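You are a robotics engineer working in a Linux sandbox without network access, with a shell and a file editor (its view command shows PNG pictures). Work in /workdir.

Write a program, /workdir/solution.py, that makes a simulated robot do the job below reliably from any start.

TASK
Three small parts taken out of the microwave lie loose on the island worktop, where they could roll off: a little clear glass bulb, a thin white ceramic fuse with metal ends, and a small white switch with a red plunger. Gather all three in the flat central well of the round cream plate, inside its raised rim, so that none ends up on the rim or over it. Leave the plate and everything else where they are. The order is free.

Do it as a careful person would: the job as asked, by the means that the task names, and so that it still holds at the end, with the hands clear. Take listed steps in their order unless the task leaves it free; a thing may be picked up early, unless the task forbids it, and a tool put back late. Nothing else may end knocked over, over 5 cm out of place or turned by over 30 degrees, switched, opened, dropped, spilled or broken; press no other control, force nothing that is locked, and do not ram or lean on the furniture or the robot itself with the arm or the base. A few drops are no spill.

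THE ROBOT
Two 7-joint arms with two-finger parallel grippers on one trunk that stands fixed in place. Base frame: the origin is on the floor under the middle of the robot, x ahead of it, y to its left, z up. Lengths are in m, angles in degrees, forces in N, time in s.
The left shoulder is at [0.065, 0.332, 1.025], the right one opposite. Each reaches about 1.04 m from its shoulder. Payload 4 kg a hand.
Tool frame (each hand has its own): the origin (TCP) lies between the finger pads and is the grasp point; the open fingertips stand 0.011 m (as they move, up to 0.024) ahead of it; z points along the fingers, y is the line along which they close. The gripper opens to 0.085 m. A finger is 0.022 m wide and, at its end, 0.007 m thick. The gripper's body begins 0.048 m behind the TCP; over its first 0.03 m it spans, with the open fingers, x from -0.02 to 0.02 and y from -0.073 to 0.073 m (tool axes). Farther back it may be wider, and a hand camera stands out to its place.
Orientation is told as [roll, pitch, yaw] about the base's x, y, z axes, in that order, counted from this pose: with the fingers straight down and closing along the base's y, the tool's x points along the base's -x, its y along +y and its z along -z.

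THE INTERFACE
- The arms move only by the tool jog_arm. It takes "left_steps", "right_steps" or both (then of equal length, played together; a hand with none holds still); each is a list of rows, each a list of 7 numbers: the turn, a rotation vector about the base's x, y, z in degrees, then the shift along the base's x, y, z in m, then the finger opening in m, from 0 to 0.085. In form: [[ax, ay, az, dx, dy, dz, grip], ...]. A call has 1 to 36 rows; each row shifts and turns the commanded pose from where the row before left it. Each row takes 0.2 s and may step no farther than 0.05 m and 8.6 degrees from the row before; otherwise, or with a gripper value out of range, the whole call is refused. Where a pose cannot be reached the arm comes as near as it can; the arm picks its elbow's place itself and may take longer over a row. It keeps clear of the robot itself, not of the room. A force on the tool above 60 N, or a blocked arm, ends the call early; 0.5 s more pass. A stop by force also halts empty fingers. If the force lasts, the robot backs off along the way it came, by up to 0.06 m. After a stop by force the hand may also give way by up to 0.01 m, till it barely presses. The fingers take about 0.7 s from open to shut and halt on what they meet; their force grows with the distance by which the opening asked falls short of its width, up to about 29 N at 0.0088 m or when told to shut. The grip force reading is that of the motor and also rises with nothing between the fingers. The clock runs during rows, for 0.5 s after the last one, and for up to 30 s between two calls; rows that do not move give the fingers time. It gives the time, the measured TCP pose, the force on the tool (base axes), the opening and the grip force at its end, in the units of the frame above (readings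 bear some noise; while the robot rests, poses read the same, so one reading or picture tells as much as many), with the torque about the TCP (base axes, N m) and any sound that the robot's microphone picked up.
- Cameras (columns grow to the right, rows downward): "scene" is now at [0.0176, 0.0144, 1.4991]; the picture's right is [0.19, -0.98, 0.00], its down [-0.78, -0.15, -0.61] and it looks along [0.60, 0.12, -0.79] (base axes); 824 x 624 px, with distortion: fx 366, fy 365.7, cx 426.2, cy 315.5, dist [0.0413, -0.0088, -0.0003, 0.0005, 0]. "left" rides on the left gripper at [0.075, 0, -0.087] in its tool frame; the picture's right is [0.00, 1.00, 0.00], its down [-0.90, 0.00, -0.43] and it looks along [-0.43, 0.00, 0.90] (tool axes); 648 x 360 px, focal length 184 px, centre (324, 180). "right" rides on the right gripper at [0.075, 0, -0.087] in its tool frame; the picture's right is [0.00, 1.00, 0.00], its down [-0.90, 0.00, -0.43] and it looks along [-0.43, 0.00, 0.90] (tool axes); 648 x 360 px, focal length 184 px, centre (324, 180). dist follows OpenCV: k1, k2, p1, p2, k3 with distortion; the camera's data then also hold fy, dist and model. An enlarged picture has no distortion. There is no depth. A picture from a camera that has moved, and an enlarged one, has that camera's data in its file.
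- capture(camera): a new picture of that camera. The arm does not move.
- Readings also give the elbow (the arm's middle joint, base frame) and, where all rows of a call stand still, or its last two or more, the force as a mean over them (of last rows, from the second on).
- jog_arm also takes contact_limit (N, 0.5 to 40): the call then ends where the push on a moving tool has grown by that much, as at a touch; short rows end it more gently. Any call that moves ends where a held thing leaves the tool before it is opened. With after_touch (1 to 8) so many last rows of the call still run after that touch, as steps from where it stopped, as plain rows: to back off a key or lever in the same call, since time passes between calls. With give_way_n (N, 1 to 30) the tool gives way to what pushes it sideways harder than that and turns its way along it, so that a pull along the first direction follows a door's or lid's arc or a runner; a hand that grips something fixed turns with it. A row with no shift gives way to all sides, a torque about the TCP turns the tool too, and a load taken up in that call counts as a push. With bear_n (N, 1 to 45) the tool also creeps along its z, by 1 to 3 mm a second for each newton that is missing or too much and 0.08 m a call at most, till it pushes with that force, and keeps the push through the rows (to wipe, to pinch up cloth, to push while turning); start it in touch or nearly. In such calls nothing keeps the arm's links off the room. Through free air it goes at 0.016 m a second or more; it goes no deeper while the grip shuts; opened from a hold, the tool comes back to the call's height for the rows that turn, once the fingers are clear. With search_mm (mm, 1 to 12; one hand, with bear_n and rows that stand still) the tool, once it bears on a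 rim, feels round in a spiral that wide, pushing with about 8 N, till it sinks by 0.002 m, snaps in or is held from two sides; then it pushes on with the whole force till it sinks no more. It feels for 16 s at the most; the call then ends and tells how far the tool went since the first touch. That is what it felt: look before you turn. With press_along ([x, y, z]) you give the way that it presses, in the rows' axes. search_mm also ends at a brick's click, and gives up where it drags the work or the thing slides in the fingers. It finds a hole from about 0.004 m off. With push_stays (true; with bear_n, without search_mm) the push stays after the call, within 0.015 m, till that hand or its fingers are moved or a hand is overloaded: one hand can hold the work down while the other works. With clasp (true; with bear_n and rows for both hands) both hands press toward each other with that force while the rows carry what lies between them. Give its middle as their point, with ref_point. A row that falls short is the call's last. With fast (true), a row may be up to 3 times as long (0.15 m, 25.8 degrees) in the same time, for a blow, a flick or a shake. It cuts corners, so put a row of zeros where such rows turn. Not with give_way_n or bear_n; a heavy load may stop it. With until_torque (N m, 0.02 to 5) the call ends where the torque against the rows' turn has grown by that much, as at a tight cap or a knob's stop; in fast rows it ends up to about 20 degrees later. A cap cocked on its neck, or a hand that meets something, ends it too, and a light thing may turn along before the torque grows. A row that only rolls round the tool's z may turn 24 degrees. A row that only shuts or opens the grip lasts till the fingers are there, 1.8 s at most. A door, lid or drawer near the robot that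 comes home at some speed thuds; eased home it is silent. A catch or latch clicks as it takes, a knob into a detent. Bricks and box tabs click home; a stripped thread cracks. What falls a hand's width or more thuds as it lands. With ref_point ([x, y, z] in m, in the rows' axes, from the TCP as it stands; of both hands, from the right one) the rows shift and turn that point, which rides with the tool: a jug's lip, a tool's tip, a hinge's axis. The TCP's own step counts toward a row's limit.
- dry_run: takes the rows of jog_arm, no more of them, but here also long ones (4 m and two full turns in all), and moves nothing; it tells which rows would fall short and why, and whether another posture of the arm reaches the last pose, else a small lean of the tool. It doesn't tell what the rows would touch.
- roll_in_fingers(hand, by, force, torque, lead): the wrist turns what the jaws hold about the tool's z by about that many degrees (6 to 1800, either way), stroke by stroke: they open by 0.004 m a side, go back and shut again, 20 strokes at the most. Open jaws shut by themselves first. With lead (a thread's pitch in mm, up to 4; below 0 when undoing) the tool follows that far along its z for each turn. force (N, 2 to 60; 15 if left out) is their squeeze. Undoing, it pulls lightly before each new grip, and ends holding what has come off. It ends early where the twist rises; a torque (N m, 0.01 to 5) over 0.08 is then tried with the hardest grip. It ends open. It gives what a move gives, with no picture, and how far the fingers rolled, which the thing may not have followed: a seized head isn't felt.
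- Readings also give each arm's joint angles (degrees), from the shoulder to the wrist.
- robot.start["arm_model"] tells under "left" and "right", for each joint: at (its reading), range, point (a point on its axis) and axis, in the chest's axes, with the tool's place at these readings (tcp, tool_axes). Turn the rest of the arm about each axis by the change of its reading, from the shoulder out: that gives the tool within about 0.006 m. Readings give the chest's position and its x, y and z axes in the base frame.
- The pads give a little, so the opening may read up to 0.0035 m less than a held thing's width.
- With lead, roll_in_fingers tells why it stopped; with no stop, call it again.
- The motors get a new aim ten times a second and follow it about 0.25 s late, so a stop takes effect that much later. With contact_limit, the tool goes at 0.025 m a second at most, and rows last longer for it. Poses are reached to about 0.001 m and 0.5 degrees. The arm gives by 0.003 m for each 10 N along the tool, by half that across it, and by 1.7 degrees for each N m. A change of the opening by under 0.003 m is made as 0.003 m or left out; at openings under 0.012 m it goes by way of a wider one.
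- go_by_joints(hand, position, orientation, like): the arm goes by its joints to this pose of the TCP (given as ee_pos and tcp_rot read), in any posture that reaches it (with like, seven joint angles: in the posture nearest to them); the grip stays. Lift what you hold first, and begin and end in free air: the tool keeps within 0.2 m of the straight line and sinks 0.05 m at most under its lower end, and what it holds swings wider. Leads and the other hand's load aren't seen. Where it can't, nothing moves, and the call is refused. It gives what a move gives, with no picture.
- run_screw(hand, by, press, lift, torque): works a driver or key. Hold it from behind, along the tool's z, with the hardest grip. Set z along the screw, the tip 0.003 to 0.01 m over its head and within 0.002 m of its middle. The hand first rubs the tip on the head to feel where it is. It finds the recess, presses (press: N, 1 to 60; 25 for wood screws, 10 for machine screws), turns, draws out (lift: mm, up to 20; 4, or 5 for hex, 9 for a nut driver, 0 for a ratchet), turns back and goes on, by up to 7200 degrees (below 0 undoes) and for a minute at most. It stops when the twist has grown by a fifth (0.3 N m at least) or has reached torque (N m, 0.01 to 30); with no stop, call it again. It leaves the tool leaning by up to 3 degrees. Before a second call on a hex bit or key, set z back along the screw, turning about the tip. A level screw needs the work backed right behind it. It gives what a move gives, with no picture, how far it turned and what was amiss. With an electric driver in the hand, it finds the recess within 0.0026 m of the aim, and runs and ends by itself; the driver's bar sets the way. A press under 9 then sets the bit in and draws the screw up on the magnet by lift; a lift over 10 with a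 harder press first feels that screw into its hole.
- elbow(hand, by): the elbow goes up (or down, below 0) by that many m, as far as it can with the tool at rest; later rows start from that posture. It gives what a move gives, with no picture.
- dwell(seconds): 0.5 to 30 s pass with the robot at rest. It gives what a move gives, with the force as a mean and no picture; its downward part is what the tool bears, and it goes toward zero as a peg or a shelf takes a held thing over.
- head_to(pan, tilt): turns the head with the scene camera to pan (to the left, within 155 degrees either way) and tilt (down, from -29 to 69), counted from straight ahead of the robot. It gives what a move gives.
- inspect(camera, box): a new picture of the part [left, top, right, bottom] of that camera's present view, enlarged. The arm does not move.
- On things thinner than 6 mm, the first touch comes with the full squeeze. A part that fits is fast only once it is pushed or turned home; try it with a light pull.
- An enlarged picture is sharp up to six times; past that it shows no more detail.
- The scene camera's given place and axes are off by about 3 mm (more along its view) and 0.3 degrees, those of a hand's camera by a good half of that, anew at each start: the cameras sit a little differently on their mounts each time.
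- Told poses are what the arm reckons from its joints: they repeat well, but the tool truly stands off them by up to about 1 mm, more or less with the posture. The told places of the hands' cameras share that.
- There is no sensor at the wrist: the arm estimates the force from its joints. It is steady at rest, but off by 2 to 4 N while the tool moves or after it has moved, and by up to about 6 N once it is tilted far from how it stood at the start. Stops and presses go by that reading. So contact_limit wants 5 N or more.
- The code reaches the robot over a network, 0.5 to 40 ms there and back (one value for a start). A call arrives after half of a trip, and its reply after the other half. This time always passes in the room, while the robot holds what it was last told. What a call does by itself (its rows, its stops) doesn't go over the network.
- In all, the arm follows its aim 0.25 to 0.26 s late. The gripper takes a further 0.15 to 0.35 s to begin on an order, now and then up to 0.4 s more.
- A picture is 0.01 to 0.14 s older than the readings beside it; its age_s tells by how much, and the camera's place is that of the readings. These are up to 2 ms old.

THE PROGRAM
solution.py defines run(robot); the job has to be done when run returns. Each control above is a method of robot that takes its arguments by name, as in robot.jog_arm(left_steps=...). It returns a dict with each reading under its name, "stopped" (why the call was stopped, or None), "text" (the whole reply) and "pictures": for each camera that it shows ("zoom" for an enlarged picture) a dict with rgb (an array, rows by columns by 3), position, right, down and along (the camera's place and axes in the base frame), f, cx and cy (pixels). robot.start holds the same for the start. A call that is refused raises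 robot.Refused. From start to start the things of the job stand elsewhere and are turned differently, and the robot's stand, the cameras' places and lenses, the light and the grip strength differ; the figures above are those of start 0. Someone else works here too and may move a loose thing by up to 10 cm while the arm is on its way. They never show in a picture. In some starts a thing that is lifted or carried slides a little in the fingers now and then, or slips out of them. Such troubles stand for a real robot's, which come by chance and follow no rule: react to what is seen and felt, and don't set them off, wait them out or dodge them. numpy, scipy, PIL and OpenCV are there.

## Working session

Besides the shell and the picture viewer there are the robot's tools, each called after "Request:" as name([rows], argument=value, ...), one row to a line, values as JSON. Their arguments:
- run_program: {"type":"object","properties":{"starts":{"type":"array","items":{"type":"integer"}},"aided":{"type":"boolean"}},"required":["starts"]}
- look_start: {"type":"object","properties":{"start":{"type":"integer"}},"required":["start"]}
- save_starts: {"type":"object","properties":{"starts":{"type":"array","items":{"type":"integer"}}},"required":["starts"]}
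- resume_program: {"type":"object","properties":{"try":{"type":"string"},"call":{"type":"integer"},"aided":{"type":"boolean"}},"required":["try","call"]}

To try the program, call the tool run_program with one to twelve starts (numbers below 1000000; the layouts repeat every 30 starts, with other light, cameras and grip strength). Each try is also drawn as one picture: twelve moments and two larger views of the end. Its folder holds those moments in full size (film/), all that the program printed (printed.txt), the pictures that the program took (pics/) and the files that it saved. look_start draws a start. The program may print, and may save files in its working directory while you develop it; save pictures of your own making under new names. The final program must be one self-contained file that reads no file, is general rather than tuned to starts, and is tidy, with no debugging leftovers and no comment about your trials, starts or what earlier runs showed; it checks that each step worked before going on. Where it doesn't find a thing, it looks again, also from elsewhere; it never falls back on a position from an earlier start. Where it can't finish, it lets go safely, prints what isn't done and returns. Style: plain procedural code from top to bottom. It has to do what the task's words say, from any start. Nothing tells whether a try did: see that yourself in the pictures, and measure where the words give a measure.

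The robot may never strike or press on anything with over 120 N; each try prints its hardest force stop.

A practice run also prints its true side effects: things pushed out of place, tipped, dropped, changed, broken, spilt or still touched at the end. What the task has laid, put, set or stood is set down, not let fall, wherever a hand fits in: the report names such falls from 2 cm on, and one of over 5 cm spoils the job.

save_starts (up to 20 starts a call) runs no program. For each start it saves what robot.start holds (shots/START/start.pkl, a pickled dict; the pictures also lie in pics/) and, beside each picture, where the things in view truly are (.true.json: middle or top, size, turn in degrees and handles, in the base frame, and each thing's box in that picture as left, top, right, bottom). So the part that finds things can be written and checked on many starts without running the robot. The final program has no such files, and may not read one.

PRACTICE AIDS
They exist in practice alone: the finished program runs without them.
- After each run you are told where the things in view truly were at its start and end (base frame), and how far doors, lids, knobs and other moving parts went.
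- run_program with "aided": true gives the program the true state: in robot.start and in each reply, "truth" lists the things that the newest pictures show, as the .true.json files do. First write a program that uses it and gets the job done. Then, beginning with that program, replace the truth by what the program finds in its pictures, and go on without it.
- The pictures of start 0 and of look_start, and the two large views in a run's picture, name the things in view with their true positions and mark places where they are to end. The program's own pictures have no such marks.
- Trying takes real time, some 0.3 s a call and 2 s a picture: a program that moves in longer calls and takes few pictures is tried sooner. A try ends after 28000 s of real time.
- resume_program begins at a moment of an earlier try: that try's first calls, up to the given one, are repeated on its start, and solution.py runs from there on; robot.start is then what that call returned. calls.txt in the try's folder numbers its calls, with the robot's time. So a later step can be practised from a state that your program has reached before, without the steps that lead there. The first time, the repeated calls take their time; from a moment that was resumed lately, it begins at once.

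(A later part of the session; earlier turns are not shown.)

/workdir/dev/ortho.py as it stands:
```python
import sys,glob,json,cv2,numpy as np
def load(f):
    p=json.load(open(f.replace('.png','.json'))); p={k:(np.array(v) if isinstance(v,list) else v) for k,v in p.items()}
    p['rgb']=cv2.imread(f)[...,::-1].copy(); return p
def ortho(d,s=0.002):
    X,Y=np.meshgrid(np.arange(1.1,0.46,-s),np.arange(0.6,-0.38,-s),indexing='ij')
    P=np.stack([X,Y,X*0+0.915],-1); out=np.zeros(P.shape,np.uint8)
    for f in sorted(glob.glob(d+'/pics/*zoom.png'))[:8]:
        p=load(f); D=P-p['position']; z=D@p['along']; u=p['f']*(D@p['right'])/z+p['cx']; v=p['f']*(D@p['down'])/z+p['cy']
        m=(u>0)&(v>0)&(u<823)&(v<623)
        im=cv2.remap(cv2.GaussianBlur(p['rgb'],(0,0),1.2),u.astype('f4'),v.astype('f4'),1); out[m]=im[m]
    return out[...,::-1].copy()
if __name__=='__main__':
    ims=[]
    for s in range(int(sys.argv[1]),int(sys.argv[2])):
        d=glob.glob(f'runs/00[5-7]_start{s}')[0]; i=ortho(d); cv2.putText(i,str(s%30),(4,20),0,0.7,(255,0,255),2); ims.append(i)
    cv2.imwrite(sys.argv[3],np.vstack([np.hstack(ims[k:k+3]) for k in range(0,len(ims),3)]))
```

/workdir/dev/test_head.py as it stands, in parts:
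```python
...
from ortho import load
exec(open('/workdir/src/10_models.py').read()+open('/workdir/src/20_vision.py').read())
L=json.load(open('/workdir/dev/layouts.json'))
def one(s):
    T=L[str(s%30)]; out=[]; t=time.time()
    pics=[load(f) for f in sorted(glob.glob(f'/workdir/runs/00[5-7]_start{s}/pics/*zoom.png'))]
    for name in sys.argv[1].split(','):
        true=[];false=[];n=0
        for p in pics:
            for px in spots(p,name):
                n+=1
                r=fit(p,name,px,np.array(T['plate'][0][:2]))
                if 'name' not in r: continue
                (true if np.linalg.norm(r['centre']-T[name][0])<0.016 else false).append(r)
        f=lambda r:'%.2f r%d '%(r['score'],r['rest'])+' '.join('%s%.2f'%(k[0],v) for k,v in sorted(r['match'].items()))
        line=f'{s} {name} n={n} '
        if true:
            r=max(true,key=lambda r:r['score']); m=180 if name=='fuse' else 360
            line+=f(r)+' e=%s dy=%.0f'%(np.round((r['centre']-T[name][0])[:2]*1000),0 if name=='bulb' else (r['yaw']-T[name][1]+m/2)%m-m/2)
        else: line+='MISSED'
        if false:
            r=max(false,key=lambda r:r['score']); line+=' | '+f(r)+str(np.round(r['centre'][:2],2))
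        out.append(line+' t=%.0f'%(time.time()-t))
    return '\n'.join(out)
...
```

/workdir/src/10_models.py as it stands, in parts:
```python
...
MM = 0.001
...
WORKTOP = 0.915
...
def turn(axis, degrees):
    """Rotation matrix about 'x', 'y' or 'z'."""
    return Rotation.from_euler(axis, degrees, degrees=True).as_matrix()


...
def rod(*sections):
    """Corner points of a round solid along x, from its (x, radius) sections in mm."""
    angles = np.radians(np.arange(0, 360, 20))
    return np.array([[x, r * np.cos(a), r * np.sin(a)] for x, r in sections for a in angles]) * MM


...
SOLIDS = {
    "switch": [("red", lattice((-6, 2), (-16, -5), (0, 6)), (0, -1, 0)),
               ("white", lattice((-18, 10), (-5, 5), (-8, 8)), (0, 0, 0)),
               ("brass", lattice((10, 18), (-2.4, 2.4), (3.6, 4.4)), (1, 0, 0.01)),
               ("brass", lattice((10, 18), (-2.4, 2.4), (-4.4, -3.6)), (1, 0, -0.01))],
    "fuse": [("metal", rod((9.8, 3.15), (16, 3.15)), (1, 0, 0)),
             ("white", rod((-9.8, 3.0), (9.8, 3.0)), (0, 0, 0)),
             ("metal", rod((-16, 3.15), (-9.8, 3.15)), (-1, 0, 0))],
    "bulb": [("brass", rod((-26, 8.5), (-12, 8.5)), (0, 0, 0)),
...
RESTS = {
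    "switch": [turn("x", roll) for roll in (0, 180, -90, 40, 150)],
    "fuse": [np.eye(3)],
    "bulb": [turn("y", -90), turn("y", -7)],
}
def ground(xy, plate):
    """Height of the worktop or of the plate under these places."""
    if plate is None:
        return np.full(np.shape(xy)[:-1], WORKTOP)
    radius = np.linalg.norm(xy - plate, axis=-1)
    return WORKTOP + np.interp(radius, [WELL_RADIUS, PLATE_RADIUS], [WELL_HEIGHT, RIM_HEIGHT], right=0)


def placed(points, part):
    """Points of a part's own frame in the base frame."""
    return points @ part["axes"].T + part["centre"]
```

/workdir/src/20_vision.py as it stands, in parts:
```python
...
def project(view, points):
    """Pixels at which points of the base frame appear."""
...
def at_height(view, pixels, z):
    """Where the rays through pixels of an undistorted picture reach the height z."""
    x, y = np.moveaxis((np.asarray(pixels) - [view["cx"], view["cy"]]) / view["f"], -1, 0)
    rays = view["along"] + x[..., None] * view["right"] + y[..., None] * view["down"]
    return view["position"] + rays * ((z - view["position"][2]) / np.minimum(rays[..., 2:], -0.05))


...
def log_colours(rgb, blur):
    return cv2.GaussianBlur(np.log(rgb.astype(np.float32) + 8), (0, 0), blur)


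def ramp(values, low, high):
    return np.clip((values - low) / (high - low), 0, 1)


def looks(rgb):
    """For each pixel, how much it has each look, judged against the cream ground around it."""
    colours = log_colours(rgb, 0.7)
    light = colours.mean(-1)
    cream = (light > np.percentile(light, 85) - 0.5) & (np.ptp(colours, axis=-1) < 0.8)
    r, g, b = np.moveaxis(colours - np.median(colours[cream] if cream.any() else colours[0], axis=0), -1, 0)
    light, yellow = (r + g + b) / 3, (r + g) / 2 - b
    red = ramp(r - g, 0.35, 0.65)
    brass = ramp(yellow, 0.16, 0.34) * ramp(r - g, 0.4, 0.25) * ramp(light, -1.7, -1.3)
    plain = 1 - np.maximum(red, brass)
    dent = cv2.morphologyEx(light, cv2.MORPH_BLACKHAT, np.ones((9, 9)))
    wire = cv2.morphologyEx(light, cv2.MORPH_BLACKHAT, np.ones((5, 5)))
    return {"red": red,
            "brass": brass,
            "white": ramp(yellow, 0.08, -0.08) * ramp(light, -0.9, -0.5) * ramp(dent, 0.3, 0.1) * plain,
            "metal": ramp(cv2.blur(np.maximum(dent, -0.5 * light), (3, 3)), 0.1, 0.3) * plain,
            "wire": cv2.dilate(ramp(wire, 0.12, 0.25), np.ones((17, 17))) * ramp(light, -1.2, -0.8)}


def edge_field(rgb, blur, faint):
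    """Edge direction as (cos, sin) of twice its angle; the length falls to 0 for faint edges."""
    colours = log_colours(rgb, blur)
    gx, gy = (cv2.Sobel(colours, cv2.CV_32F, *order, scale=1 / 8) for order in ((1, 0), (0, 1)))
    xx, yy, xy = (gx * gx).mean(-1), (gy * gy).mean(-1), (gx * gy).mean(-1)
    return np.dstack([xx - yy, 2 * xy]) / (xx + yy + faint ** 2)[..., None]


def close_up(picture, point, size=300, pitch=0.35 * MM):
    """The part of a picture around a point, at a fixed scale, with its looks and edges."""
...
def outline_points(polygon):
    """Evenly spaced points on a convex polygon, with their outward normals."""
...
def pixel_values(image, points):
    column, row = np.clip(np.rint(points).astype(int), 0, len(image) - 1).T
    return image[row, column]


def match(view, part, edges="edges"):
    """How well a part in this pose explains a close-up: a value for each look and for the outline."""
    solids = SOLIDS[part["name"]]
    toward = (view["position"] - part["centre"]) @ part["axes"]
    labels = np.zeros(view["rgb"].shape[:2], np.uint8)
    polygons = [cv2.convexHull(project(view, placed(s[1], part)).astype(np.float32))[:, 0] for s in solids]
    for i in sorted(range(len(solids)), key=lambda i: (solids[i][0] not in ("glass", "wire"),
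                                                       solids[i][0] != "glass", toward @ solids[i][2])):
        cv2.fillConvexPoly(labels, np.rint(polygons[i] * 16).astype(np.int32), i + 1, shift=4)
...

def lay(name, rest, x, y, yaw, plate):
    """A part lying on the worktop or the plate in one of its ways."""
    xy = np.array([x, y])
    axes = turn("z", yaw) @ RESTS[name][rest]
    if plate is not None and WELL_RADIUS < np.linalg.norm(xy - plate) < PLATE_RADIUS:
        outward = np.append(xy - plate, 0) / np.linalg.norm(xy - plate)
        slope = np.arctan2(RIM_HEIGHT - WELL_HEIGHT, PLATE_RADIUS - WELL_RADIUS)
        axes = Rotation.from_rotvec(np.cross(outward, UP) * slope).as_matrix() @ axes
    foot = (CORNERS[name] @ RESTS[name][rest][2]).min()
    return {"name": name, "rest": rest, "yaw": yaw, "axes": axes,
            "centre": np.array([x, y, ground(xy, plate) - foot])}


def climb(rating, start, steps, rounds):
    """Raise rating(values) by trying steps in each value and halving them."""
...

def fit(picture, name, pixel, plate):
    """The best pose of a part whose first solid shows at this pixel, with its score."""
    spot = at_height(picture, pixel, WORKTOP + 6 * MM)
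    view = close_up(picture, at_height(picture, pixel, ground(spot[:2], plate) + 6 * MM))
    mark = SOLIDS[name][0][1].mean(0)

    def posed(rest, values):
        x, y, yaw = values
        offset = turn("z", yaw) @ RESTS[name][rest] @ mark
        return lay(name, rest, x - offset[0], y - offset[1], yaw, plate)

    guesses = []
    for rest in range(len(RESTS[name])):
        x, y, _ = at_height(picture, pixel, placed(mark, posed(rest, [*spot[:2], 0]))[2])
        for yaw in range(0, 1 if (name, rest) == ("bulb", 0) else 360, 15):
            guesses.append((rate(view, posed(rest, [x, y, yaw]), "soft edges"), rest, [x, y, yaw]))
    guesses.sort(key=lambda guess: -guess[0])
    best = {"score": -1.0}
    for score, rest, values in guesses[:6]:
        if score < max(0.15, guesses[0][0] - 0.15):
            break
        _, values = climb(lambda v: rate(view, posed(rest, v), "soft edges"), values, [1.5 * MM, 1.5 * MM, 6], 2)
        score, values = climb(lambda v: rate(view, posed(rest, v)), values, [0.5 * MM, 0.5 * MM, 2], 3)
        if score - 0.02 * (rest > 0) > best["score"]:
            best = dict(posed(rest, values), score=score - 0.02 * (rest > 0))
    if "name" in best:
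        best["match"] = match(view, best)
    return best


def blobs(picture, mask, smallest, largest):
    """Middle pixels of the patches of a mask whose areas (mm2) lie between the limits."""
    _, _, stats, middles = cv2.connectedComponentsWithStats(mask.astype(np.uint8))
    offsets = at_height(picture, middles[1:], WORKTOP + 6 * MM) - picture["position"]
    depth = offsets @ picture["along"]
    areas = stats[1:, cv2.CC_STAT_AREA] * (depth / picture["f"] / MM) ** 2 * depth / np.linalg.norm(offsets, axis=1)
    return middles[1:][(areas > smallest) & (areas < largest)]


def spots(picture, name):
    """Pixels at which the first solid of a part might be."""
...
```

View /tmp/a.png

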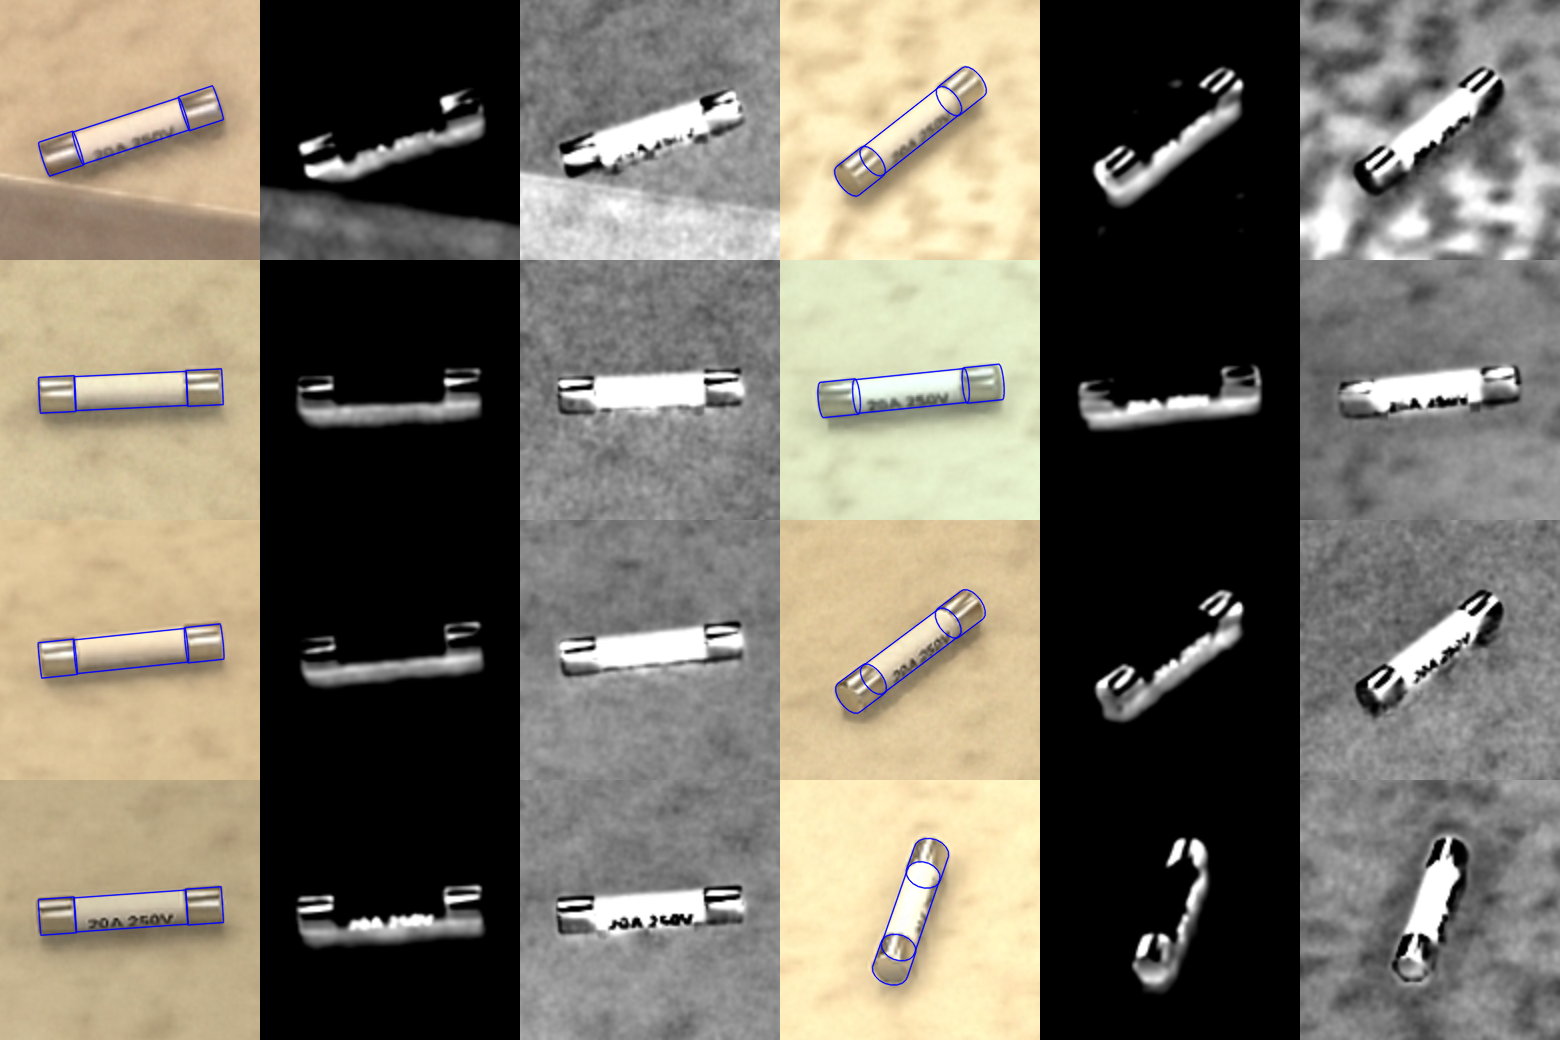

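```bash
cd /workdir; python3 - <<'E'
import re
s=open('src/10_models.py').read()
s=s.replace('''    "fuse": [("metal", rod((9.8, 3.15), (16, 3.15)), (1, 0, 0)),
             ("white", rod((-9.8, 3.0), (9.8, 3.0)), (0, 0, 0)),
''','''    "fuse": [("white", rod((-9.8, 3.0), (9.8, 3.0)), (0, 0, 0)),
             ("metal", rod((9.8, 3.15), (16, 3.15)), (1, 0, 0)),
''')
open('src/10_models.py','w').write(s)
s=open('src/20_vision.py').read()
a=s.index('def looks(rgb)'); b=s.index('def edge_field')
s=s[:a]+'''def looks(rgb):
    """For each pixel, how much it has each look, judged against the cream ground around it."""
    colours = log_colours(rgb, 0.7)
    coarse = colours[::3, ::3].reshape(-1, 3)
    cream = (coarse.mean(1) > np.percentile(coarse.mean(1), 85) - 0.5) & (np.ptp(coarse, axis=1) < 0.8)
    r, g, b = cv2.split(colours - np.median(coarse[cream] if cream.any() else coarse, axis=0))
    light, yellow = (r + g + b) / 3, (r + g) / 2 - b
    red = ramp(r - g, 0.35, 0.65)
    brass = ramp(yellow, 0.16, 0.34) * ramp(r - g, 0.4, 0.25) * ramp(light, -1.7, -1.3)
    plain = ramp(np.abs(r - g), 0.3, 0.18) * ramp(yellow, 0.3, 0.16) * ramp(yellow, -0.7, -0.5)
    detail = cv2.GaussianBlur(np.abs(light - cv2.GaussianBlur(light, (0, 0), 1.3)), (0, 0), 1.5)
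    sharp = ramp(detail - np.median(detail), 0.006, 0.022)
    thin = cv2.morphologyEx(light, cv2.MORPH_BLACKHAT, np.ones((5, 5)))
    return {"red": red,
            "brass": brass,
            "white": ramp(yellow, 0.04, -0.08) * ramp(light, -0.9, -0.5) * plain,
            "metal": (ramp(light, 0.0, -0.25) * ramp(light, -1.6, -1.2) + sharp) / 2 * plain,
            "wire": cv2.dilate(ramp(thin, 0.12, 0.25), np.ones((17, 17))) * ramp(light, -1.2, -0.8),
            "sharp": sharp,
            "bare": ramp(light, -1.0, -0.7) * (1 - sharp) * plain}


'''+s[b:]
a=s.index('def match(view'); b=s.index('def lay(name')
s=s[:a]+'''def draw(view, part):
    """A picture of the numbers of the part's solids (0 is none), and the outline of each solid."""
    solids = SOLIDS[part["name"]]
    toward = (view["position"] - part["centre"]) @ part["axes"]
    labels = np.zeros(view["rgb"].shape[:2], np.uint8)
    polygons = [cv2.convexHull(project(view, placed(s[1], part)).astype(np.float32))[:, 0] for s in solids]
    see_through = {"glass": -2.0, "wire": -1.5}
    for i in np.argsort([see_through.get(look, toward @ side) for look, _, side in solids]):
        cv2.fillConvexPoly(labels, np.rint(polygons[i] * 16).astype(np.int32), int(i) + 1, shift=4)
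    return labels, polygons


def match(view, part, edges):
    """How well a pose explains a close-up: by outline, by each look and by bare ground around it."""
    labels, polygons = draw(view, part)
    sums = {"outline": np.array([0.0, 1.0]), "bare": np.array([0.0, 1.0])}
    for i, (look, _, _) in enumerate(SOLIDS[part["name"]]):
        points, normals = outline_points(polygons[i])
        shown = pixel_values(labels, points - 1.2 * normals) == i + 1
        points, normals = points[shown], normals[shown]
        if look != "wire" and len(points):
            where = points.astype(np.float32)[None]
            field = cv2.remap(view[edges], where[..., 0], where[..., 1], cv2.INTER_LINEAR)[0]
            agreement = field[:, 0] * (2 * normals[:, 0] ** 2 - 1) + field[:, 1] * 2 * normals.prod(1)
            sums["outline"] += np.array([agreement.sum(), len(points)]) * (0.3 if look == "glass" else 1.0)
            around = points + 9 * normals
            around = around[pixel_values(labels, around) == 0]
            sums["bare"] += pixel_values(view["looks"]["bare"], around).sum(), len(around)
        if look != "glass":
            mask = cv2.compare(labels, i + 1, cv2.CMP_EQ)
            area = cv2.countNonZero(mask)
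            value = cv2.mean(view["looks"][look], mask)[0]
            if look in ("red", "brass") and len(points):
                value -= pixel_values(view["looks"][look], points + 4 * normals).mean()
            sums[look] = sums.get(look, 0) + np.array([value * area + 10, area + 40])
    return {key: total / count for key, (total, count) in sums.items()}


def rate(view, part, edges="edges"):
    """One number for the match, from about 0 (nothing there) to 1; every kind of evidence counts."""
    values = match(view, part, edges)
    outline = values.pop("outline")
    if part["name"] == "switch":
        values["brass"] = 0.4 + 0.6 * values["brass"]
    rest = np.exp(np.mean(np.log(np.maximum(list(values.values()), 0.02))))
    return np.sqrt(max(outline, 0.01) * rest)


'''+s[b:]
a=s.index('def fit(picture');
s=s[:a]+'''def fit(picture, name, pixel, plate):
    """The best pose of a part whose first solid shows at this pixel, with its score."""
    spot = at_height(picture, pixel, WORKTOP + 6 * MM)
    spot = at_height(picture, pixel, ground(spot[:2], plate) + 6 * MM)
    view = close_up(picture, spot)
    mark = SOLIDS[name][0][1].mean(0)

    def posed(rest, values):
        x, y, yaw = values
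        offset = turn("z", yaw) @ RESTS[name][rest] @ mark
        return lay(name, rest, x - offset[0], y - offset[1], yaw, plate)

    def rough(rest, values):
        return rate(view, posed(rest, values), "soft edges")

    guesses = []
    for rest in range(len(RESTS[name])):
        z = placed(mark, posed(rest, [*spot[:2], 0]))[2]
        under = at_height(picture, pixel, z)[:2]
        for yaw in range(0, {("bulb", 0): 1, ("fuse", 0): 180}.get((name, rest), 360), 15):
            seen = cv2.moments(cv2.compare(draw(view, posed(rest, [*under, yaw]))[0], 1, cv2.CMP_EQ))
            if seen["m00"] > 0:
                middle = at_height(view, np.array([seen["m10"], seen["m01"]]) / seen["m00"], z)[:2]
                values = [*(2 * under - middle), yaw]
                guesses.append((rough(rest, values), rest, values))
    guesses.sort(key=lambda guess: -guess[0])
    best = {"score": 0.0}
    for score, rest, values in guesses[:5]:
        if score < guesses[0][0] - 0.15:
            break
        score, values = climb(lambda v: rough(rest, v), values, [2 * MM, 2 * MM, 7], 2)
        if score < 0.3:
            continue
        score, values = climb(lambda v: rate(view, posed(rest, v)), values, [0.5 * MM, 0.5 * MM, 2], 3)
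        score -= 0.02 * (rest > 0)
        if score > best["score"]:
            best = dict(posed(rest, values), score=score)
    if "name" in best:
        best["match"] = match(view, best, "edges")
    return best


def spots(picture, maps, name):
    """Pixels at which the first solid of a part might be: small patches of its look on bare ground."""
    if name == "fuse":
        middle = at_height(picture, np.array(picture["rgb"].shape[1::-1]) / 2, WORKTOP)
        per_mm = picture["f"] * MM / ((middle - picture["position"]) @ picture["along"])
        detail = cv2.GaussianBlur(maps["sharp"], (0, 0), 7 * per_mm)
        body = cv2.GaussianBlur(maps["white"] * (1 - 0.5 * maps["sharp"]), (0, 0), 2.5 * per_mm) * detail
        rows, columns = np.nonzero((body == ndimage.maximum_filter(body, int(12 * per_mm))) & (body > 0.025))
        pixels = np.column_stack([columns, rows])[np.argsort(-body[rows, columns])].astype(float)
    else:
        look, smallest, largest = ("red", 15, 260) if name == "switch" else ("brass", 90, 600)
        mask = (cv2.blur(maps[look], (5, 5)) > 0.5).astype(np.uint8)
        _, _, stats, pixels = cv2.connectedComponentsWithStats(mask)
        offsets = at_height(picture, pixels, WORKTOP + 6 * MM) - picture["position"]
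        depths = offsets @ picture["along"]
        areas = stats[:, cv2.CC_STAT_AREA] * depths ** 3 / np.linalg.norm(offsets, axis=1) / (picture["f"] * MM) ** 2
        pixels = pixels[(areas > smallest) & (areas < largest)]
    angles = np.radians(np.arange(0, 360, 10))
    ring = 0.024 * np.column_stack([np.cos(angles), np.sin(angles), 0 * angles])
    u, v = np.moveaxis(project(picture, at_height(picture, pixels, WORKTOP)[:, None] + ring), -1, 0)
    bare = ndimage.map_coordinates(maps["bare"], [v, u], order=0).mean(1)
    return pixels[bare > (0.5 if name == "fuse" else 0.35)][:8]


'''
open('src/20_vision.py','w').write(s)
s=open('dev/test_head.py').read()
s=s.replace("spots(p,name)","spots(p,p['maps'],name)").replace("    for name in sys.argv","    for p in pics: p['maps']=looks(p['rgb'])\n    for name in sys.argv").replace("k[0],v","k[:2],v")
open('dev/test_head.py','w').write(s)
E
export OMP_NUM_THREADS=1 OPENBLAS_NUM_THREADS=1; python3 dev/test_head.py switch,fuse,bulb | sort -s -k2,2 > /tmp/o.txt; grep fuse /tmp/o.txt; grep switch /tmp/o.txt | sort -k4,4 | head -6;  grep bulb /tmp/o.txt | sort -k4,4 | head -3; for k in switch bulb; do grep $k /tmp/o.txt | grep '|' | cut -d'|' -f2 | sort -r | head -4; done
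```

```text
60 fuse n=64 0.67 r0 ba0.93 me0.76 ou0.51 wh0.94 e=[10.  5.] dy=0 | 0.58 r0 ba0.93 me0.73 ou0.45 wh0.60[0.86 0.53] t=16
61 fuse n=64 0.61 r0 ba0.87 me0.67 ou0.49 wh0.76 e=[-1. -2.] dy=16 | 0.51 r0 ba0.51 me0.75 ou0.47 wh0.47[0.83 0.77] t=14
62 fuse n=64 0.76 r0 ba0.98 me0.70 ou0.68 wh0.89 e=[ 2. -1.] dy=0 | 0.57 r0 ba0.85 me0.89 ou0.47 wh0.43[0.81 0.77] t=13
63 fuse n=64 0.72 r0 ba0.96 me0.81 ou0.66 wh0.62 e=[2. 3.] dy=1 | 0.56 r0 ba0.85 me0.88 ou0.48 wh0.38[0.81 0.78] t=12
64 fuse n=64 0.71 r0 ba0.96 me0.83 ou0.58 wh0.81 e=[-3.  3.] dy=-2 | 0.54 r0 ba0.92 me0.75 ou0.43 wh0.45[0.85 0.48] t=14
65 fuse n=64 0.68 r0 ba0.97 me0.68 ou0.54 wh0.93 e=[-1.  0.] dy=2 | 0.47 r0 ba0.63 me0.68 ou0.40 wh0.42[0.95 0.69] t=16
66 fuse n=64 0.73 r0 ba0.98 me0.76 ou0.61 wh0.90 e=[-2.  4.] dy=0 | 0.50 r0 ba0.70 me0.50 ou0.44 wh0.52[ 0.98 -0.15] t=15
67 fuse n=64 0.69 r0 ba0.98 me0.72 ou0.58 wh0.82 e=[4. 3.] dy=4 | 0.58 r0 ba0.73 me0.58 ou0.46 wh0.92[0.92 0.59] t=14
68 fuse n=64 0.76 r0 ba0.98 me0.78 ou0.65 wh0.91 e=[2. 2.] dy=1 | 0.52 r0 ba0.83 me0.82 ou0.36 wh0.63[0.95 0.61] t=18
69 fuse n=64 0.75 r0 ba0.96 me0.80 ou0.67 wh0.79 e=[12.  2.] dy=-0 | 0.54 r0 ba0.92 me0.75 ou0.41 wh0.54[0.91 0.48] t=16
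70 fuse n=64 0.76 r0 ba0.97 me0.83 ou0.67 wh0.81 e=[-5. -3.] dy=-0 | 0.54 r0 ba0.56 me0.76 ou0.48 wh0.50[0.82 0.81] t=16
71 fuse n=64 0.70 r0 ba0.96 me0.75 ou0.57 wh0.92 e=[-6.  1.] dy=2 | 0.48 r0 ba0.80 me0.40 ou0.35 wh0.88[ 0.55 -0.16] t=14
72 fuse n=64 0.66 r0 ba0.96 me0.76 ou0.51 wh0.85 e=[ 5. -2.] dy=3 | 0.46 r0 ba0.41 me0.30 ou0.45 wh0.85[1.22 0.79] t=15
73 fuse n=64 0.76 r0 ba0.98 me0.72 ou0.68 wh0.88 e=[5. 7.] dy=0 | 0.48 r0 ba0.50 me0.74 ou0.41 wh0.48[0.95 0.64] t=15
74 fuse n=64 0.76 r0 ba0.96 me0.84 ou0.68 wh0.77 e=[2. 9.] dy=0 | 0.59 r0 ba0.71 me0.58 ou0.48 wh0.92[0.92 0.54] t=13
75 fuse n=64 0.66 r0 ba0.98 me0.73 ou0.51 wh0.93 e=[-4.  1.] dy=-6 | 0.47 r0 ba0.53 me0.57 ou0.33 wh0.94[ 0.54 -0.11] t=15
76 fuse n=64 0.71 r0 ba0.98 me0.85 ou0.57 wh0.86 e=[ -2. -11.] dy=-2 | 0.55 r0 ba0.56 me0.77 ou0.47 wh0.58[0.82 0.75] t=15
77 fuse n=64 0.75 r0 ba0.98 me0.80 ou0.63 wh0.90 e=[ 6. -1.] dy=-2 | 0.47 r0 ba0.57 me0.77 ou0.29 wh0.96[0.95 0.59] t=15
78 fuse n=64 0.79 r0 ba0.95 me0.85 ou0.69 wh0.89 e=[2. 3.] dy=0 | 0.49 r0 ba0.70 me0.47 ou0.42 wh0.56[ 0.92 -0.04] t=14
79 fuse n=64 0.81 r0 ba0.96 me0.82 ou0.74 wh0.86 e=[ 1. -4.] dy=0 | 0.49 r0 ba0.76 me0.32 ou0.47 wh0.53[ 0.73 -0.16] t=13
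80 fuse n=64 0.66 r0 ba0.97 me0.71 ou0.50 wh0.92 e=[0. 4.] dy=3 | 0.55 r0 ba0.84 me0.88 ou0.46 wh0.39[0.8  0.72] t=14
81 fuse n=64 0.73 r0 ba0.99 me0.87 ou0.60 wh0.84 e=[-3.  1.] dy=-0 | 0.56 r0 ba0.74 me0.58 ou0.42 wh0.92[0.92 0.53] t=15
82 fuse n=64 0.69 r0 ba0.98 me0.83 ou0.55 wh0.82 e=[ -4. -10.] dy=-0 | 0.52 r0 ba0.85 me0.50 ou0.37 wh0.96[ 0.51 -0.15] t=11
83 fuse n=64 0.76 r0 ba0.98 me0.81 ou0.64 wh0.92 e=[-1.  2.] dy=0 | 0.57 r0 ba0.73 me0.55 ou0.46 wh0.93[0.92 0.53] t=14
84 fuse n=64 0.73 r0 ba0.97 me0.80 ou0.60 wh0.88 e=[-1. -2.] dy=-0 | 0.54 r0 ba0.92 me0.76 ou0.42 wh0.51[0.95 0.47] t=13
85 fuse n=64 0.75 r0 ba0.95 me0.79 ou0.64 wh0.91 e=[ 5. -3.] dy=0 | 0.54 r0 ba0.89 me0.74 ou0.41 wh0.56[0.95 0.49] t=13
86 fuse n=64 0.77 r0 ba0.96 me0.84 ou0.66 wh0.92 e=[5. 3.] dy=0 | 0.53 r0 ba0.70 me0.71 ou0.41 wh0.66[0.9  0.57] t=14
87 fuse n=64 0.67 r0 ba0.90 me0.78 ou0.52 wh0.89 e=[3. 2.] dy=2 | 0.52 r0 ba0.44 me0.78 ou0.47 wh0.54[0.84 0.77] t=13
88 fuse n=64 0.68 r0 ba0.98 me0.74 ou0.53 wh0.89 e=[ 6. -2.] dy=-4 | 0.48 r0 ba0.61 me0.71 ou0.40 wh0.46[0.95 0.63] t=15
89 fuse n=64 0.70 r0 ba0.98 me0.77 ou0.56 wh0.90 e=[-4. -4.] dy=0 | 0.59 r0 ba0.78 me0.58 ou0.47 wh0.89[0.91 0.62] t=14
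82 switch n=3 0.63 r0 ba0.91 br0.07 ou0.56 re0.79 wh0.84 e=[-3. -9.] dy=2 | 0.36 r1 ba0.80 br0.09 ou0.28 re0.69 wh0.26[1.05 0.11] t=1
68 switch n=16 0.64 r0 ba0.93 br0.11 ou0.56 re0.81 wh0.81 e=[3. 2.] dy=3 | 0.33 r1 ba0.60 br0.09 ou0.27 re0.44 wh0.32[1.15 0.23] t=6
61 switch n=10 0.66 r0 ba0.96 br0.31 ou0.54 re0.83 wh0.85 e=[ 2. -0.] dy=0 | 0.36 r0 ba0.76 br0.12 ou0.28 re0.44 wh0.29[ 0.71 -0.41] t=4
63 switch n=8 0.66 r0 ba0.96 br0.34 ou0.59 re0.71 wh0.71 e=[2. 3.] dy=1 t=2
75 switch n=11 0.66 r0 ba0.93 br0.10 ou0.61 re0.80 wh0.78 e=[-3.  2.] dy=1 | 0.33 r3 ba0.84 br0.05 ou0.24 re0.52 wh0.33[ 0.66 -0.38] t=4
71 switch n=9 0.67 r0 ba0.90 br0.24 ou0.59 re0.85 wh0.80 e=[-5.  2.] dy=-1 | 0.33 r1 ba0.82 br0.03 ou0.28 re0.57 wh0.19[ 0.67 -0.38] t=3
89 bulb n=8 0.66 r0 ba0.99 br0.77 ou0.49 wi0.95 e=[-4. -2.] dy=0 t=15
74 bulb n=7 0.67 r0 ba0.99 br0.71 ou0.51 wi0.95 e=[0. 7.] dy=0 | 0.32 r1 ba0.84 br0.41 ou0.29 wi0.19[ 0.65 -0.41] t=14
71 bulb n=6 0.68 r0 ba0.99 br0.78 ou0.51 wi0.95 e=[-9.  5.] dy=0 t=15
 0.36 r3 ba0.53 br0.05 ou0.41 re0.25 wh0.29[ 0.81 -0.49] t=3
 0.36 r1 ba0.80 br0.09 ou0.28 re0.69 wh0.26[1.05 0.11] t=1
 0.36 r0 ba0.76 br0.12 ou0.28 re0.44 wh0.29[ 0.71 -0.41] t=4
 0.34 r3 ba0.83 br0.05 ou0.27 re0.49 wh0.30[ 0.61 -0.34] t=4
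 0.47 r1 ba0.50 br0.72 ou0.42 wi0.54[ 1.06 -0.1 ] t=16
 0.42 r1 ba0.50 br0.68 ou0.35 wi0.51[ 1.05 -0.1 ] t=15
 0.40 r1 ba0.29 br0.54 ou0.36 wi0.68[ 1.  -0.1] t=12
 0.38 r1 ba0.79 br0.71 ou0.42 wi0.09[ 0.77 -0.12] t=18
```

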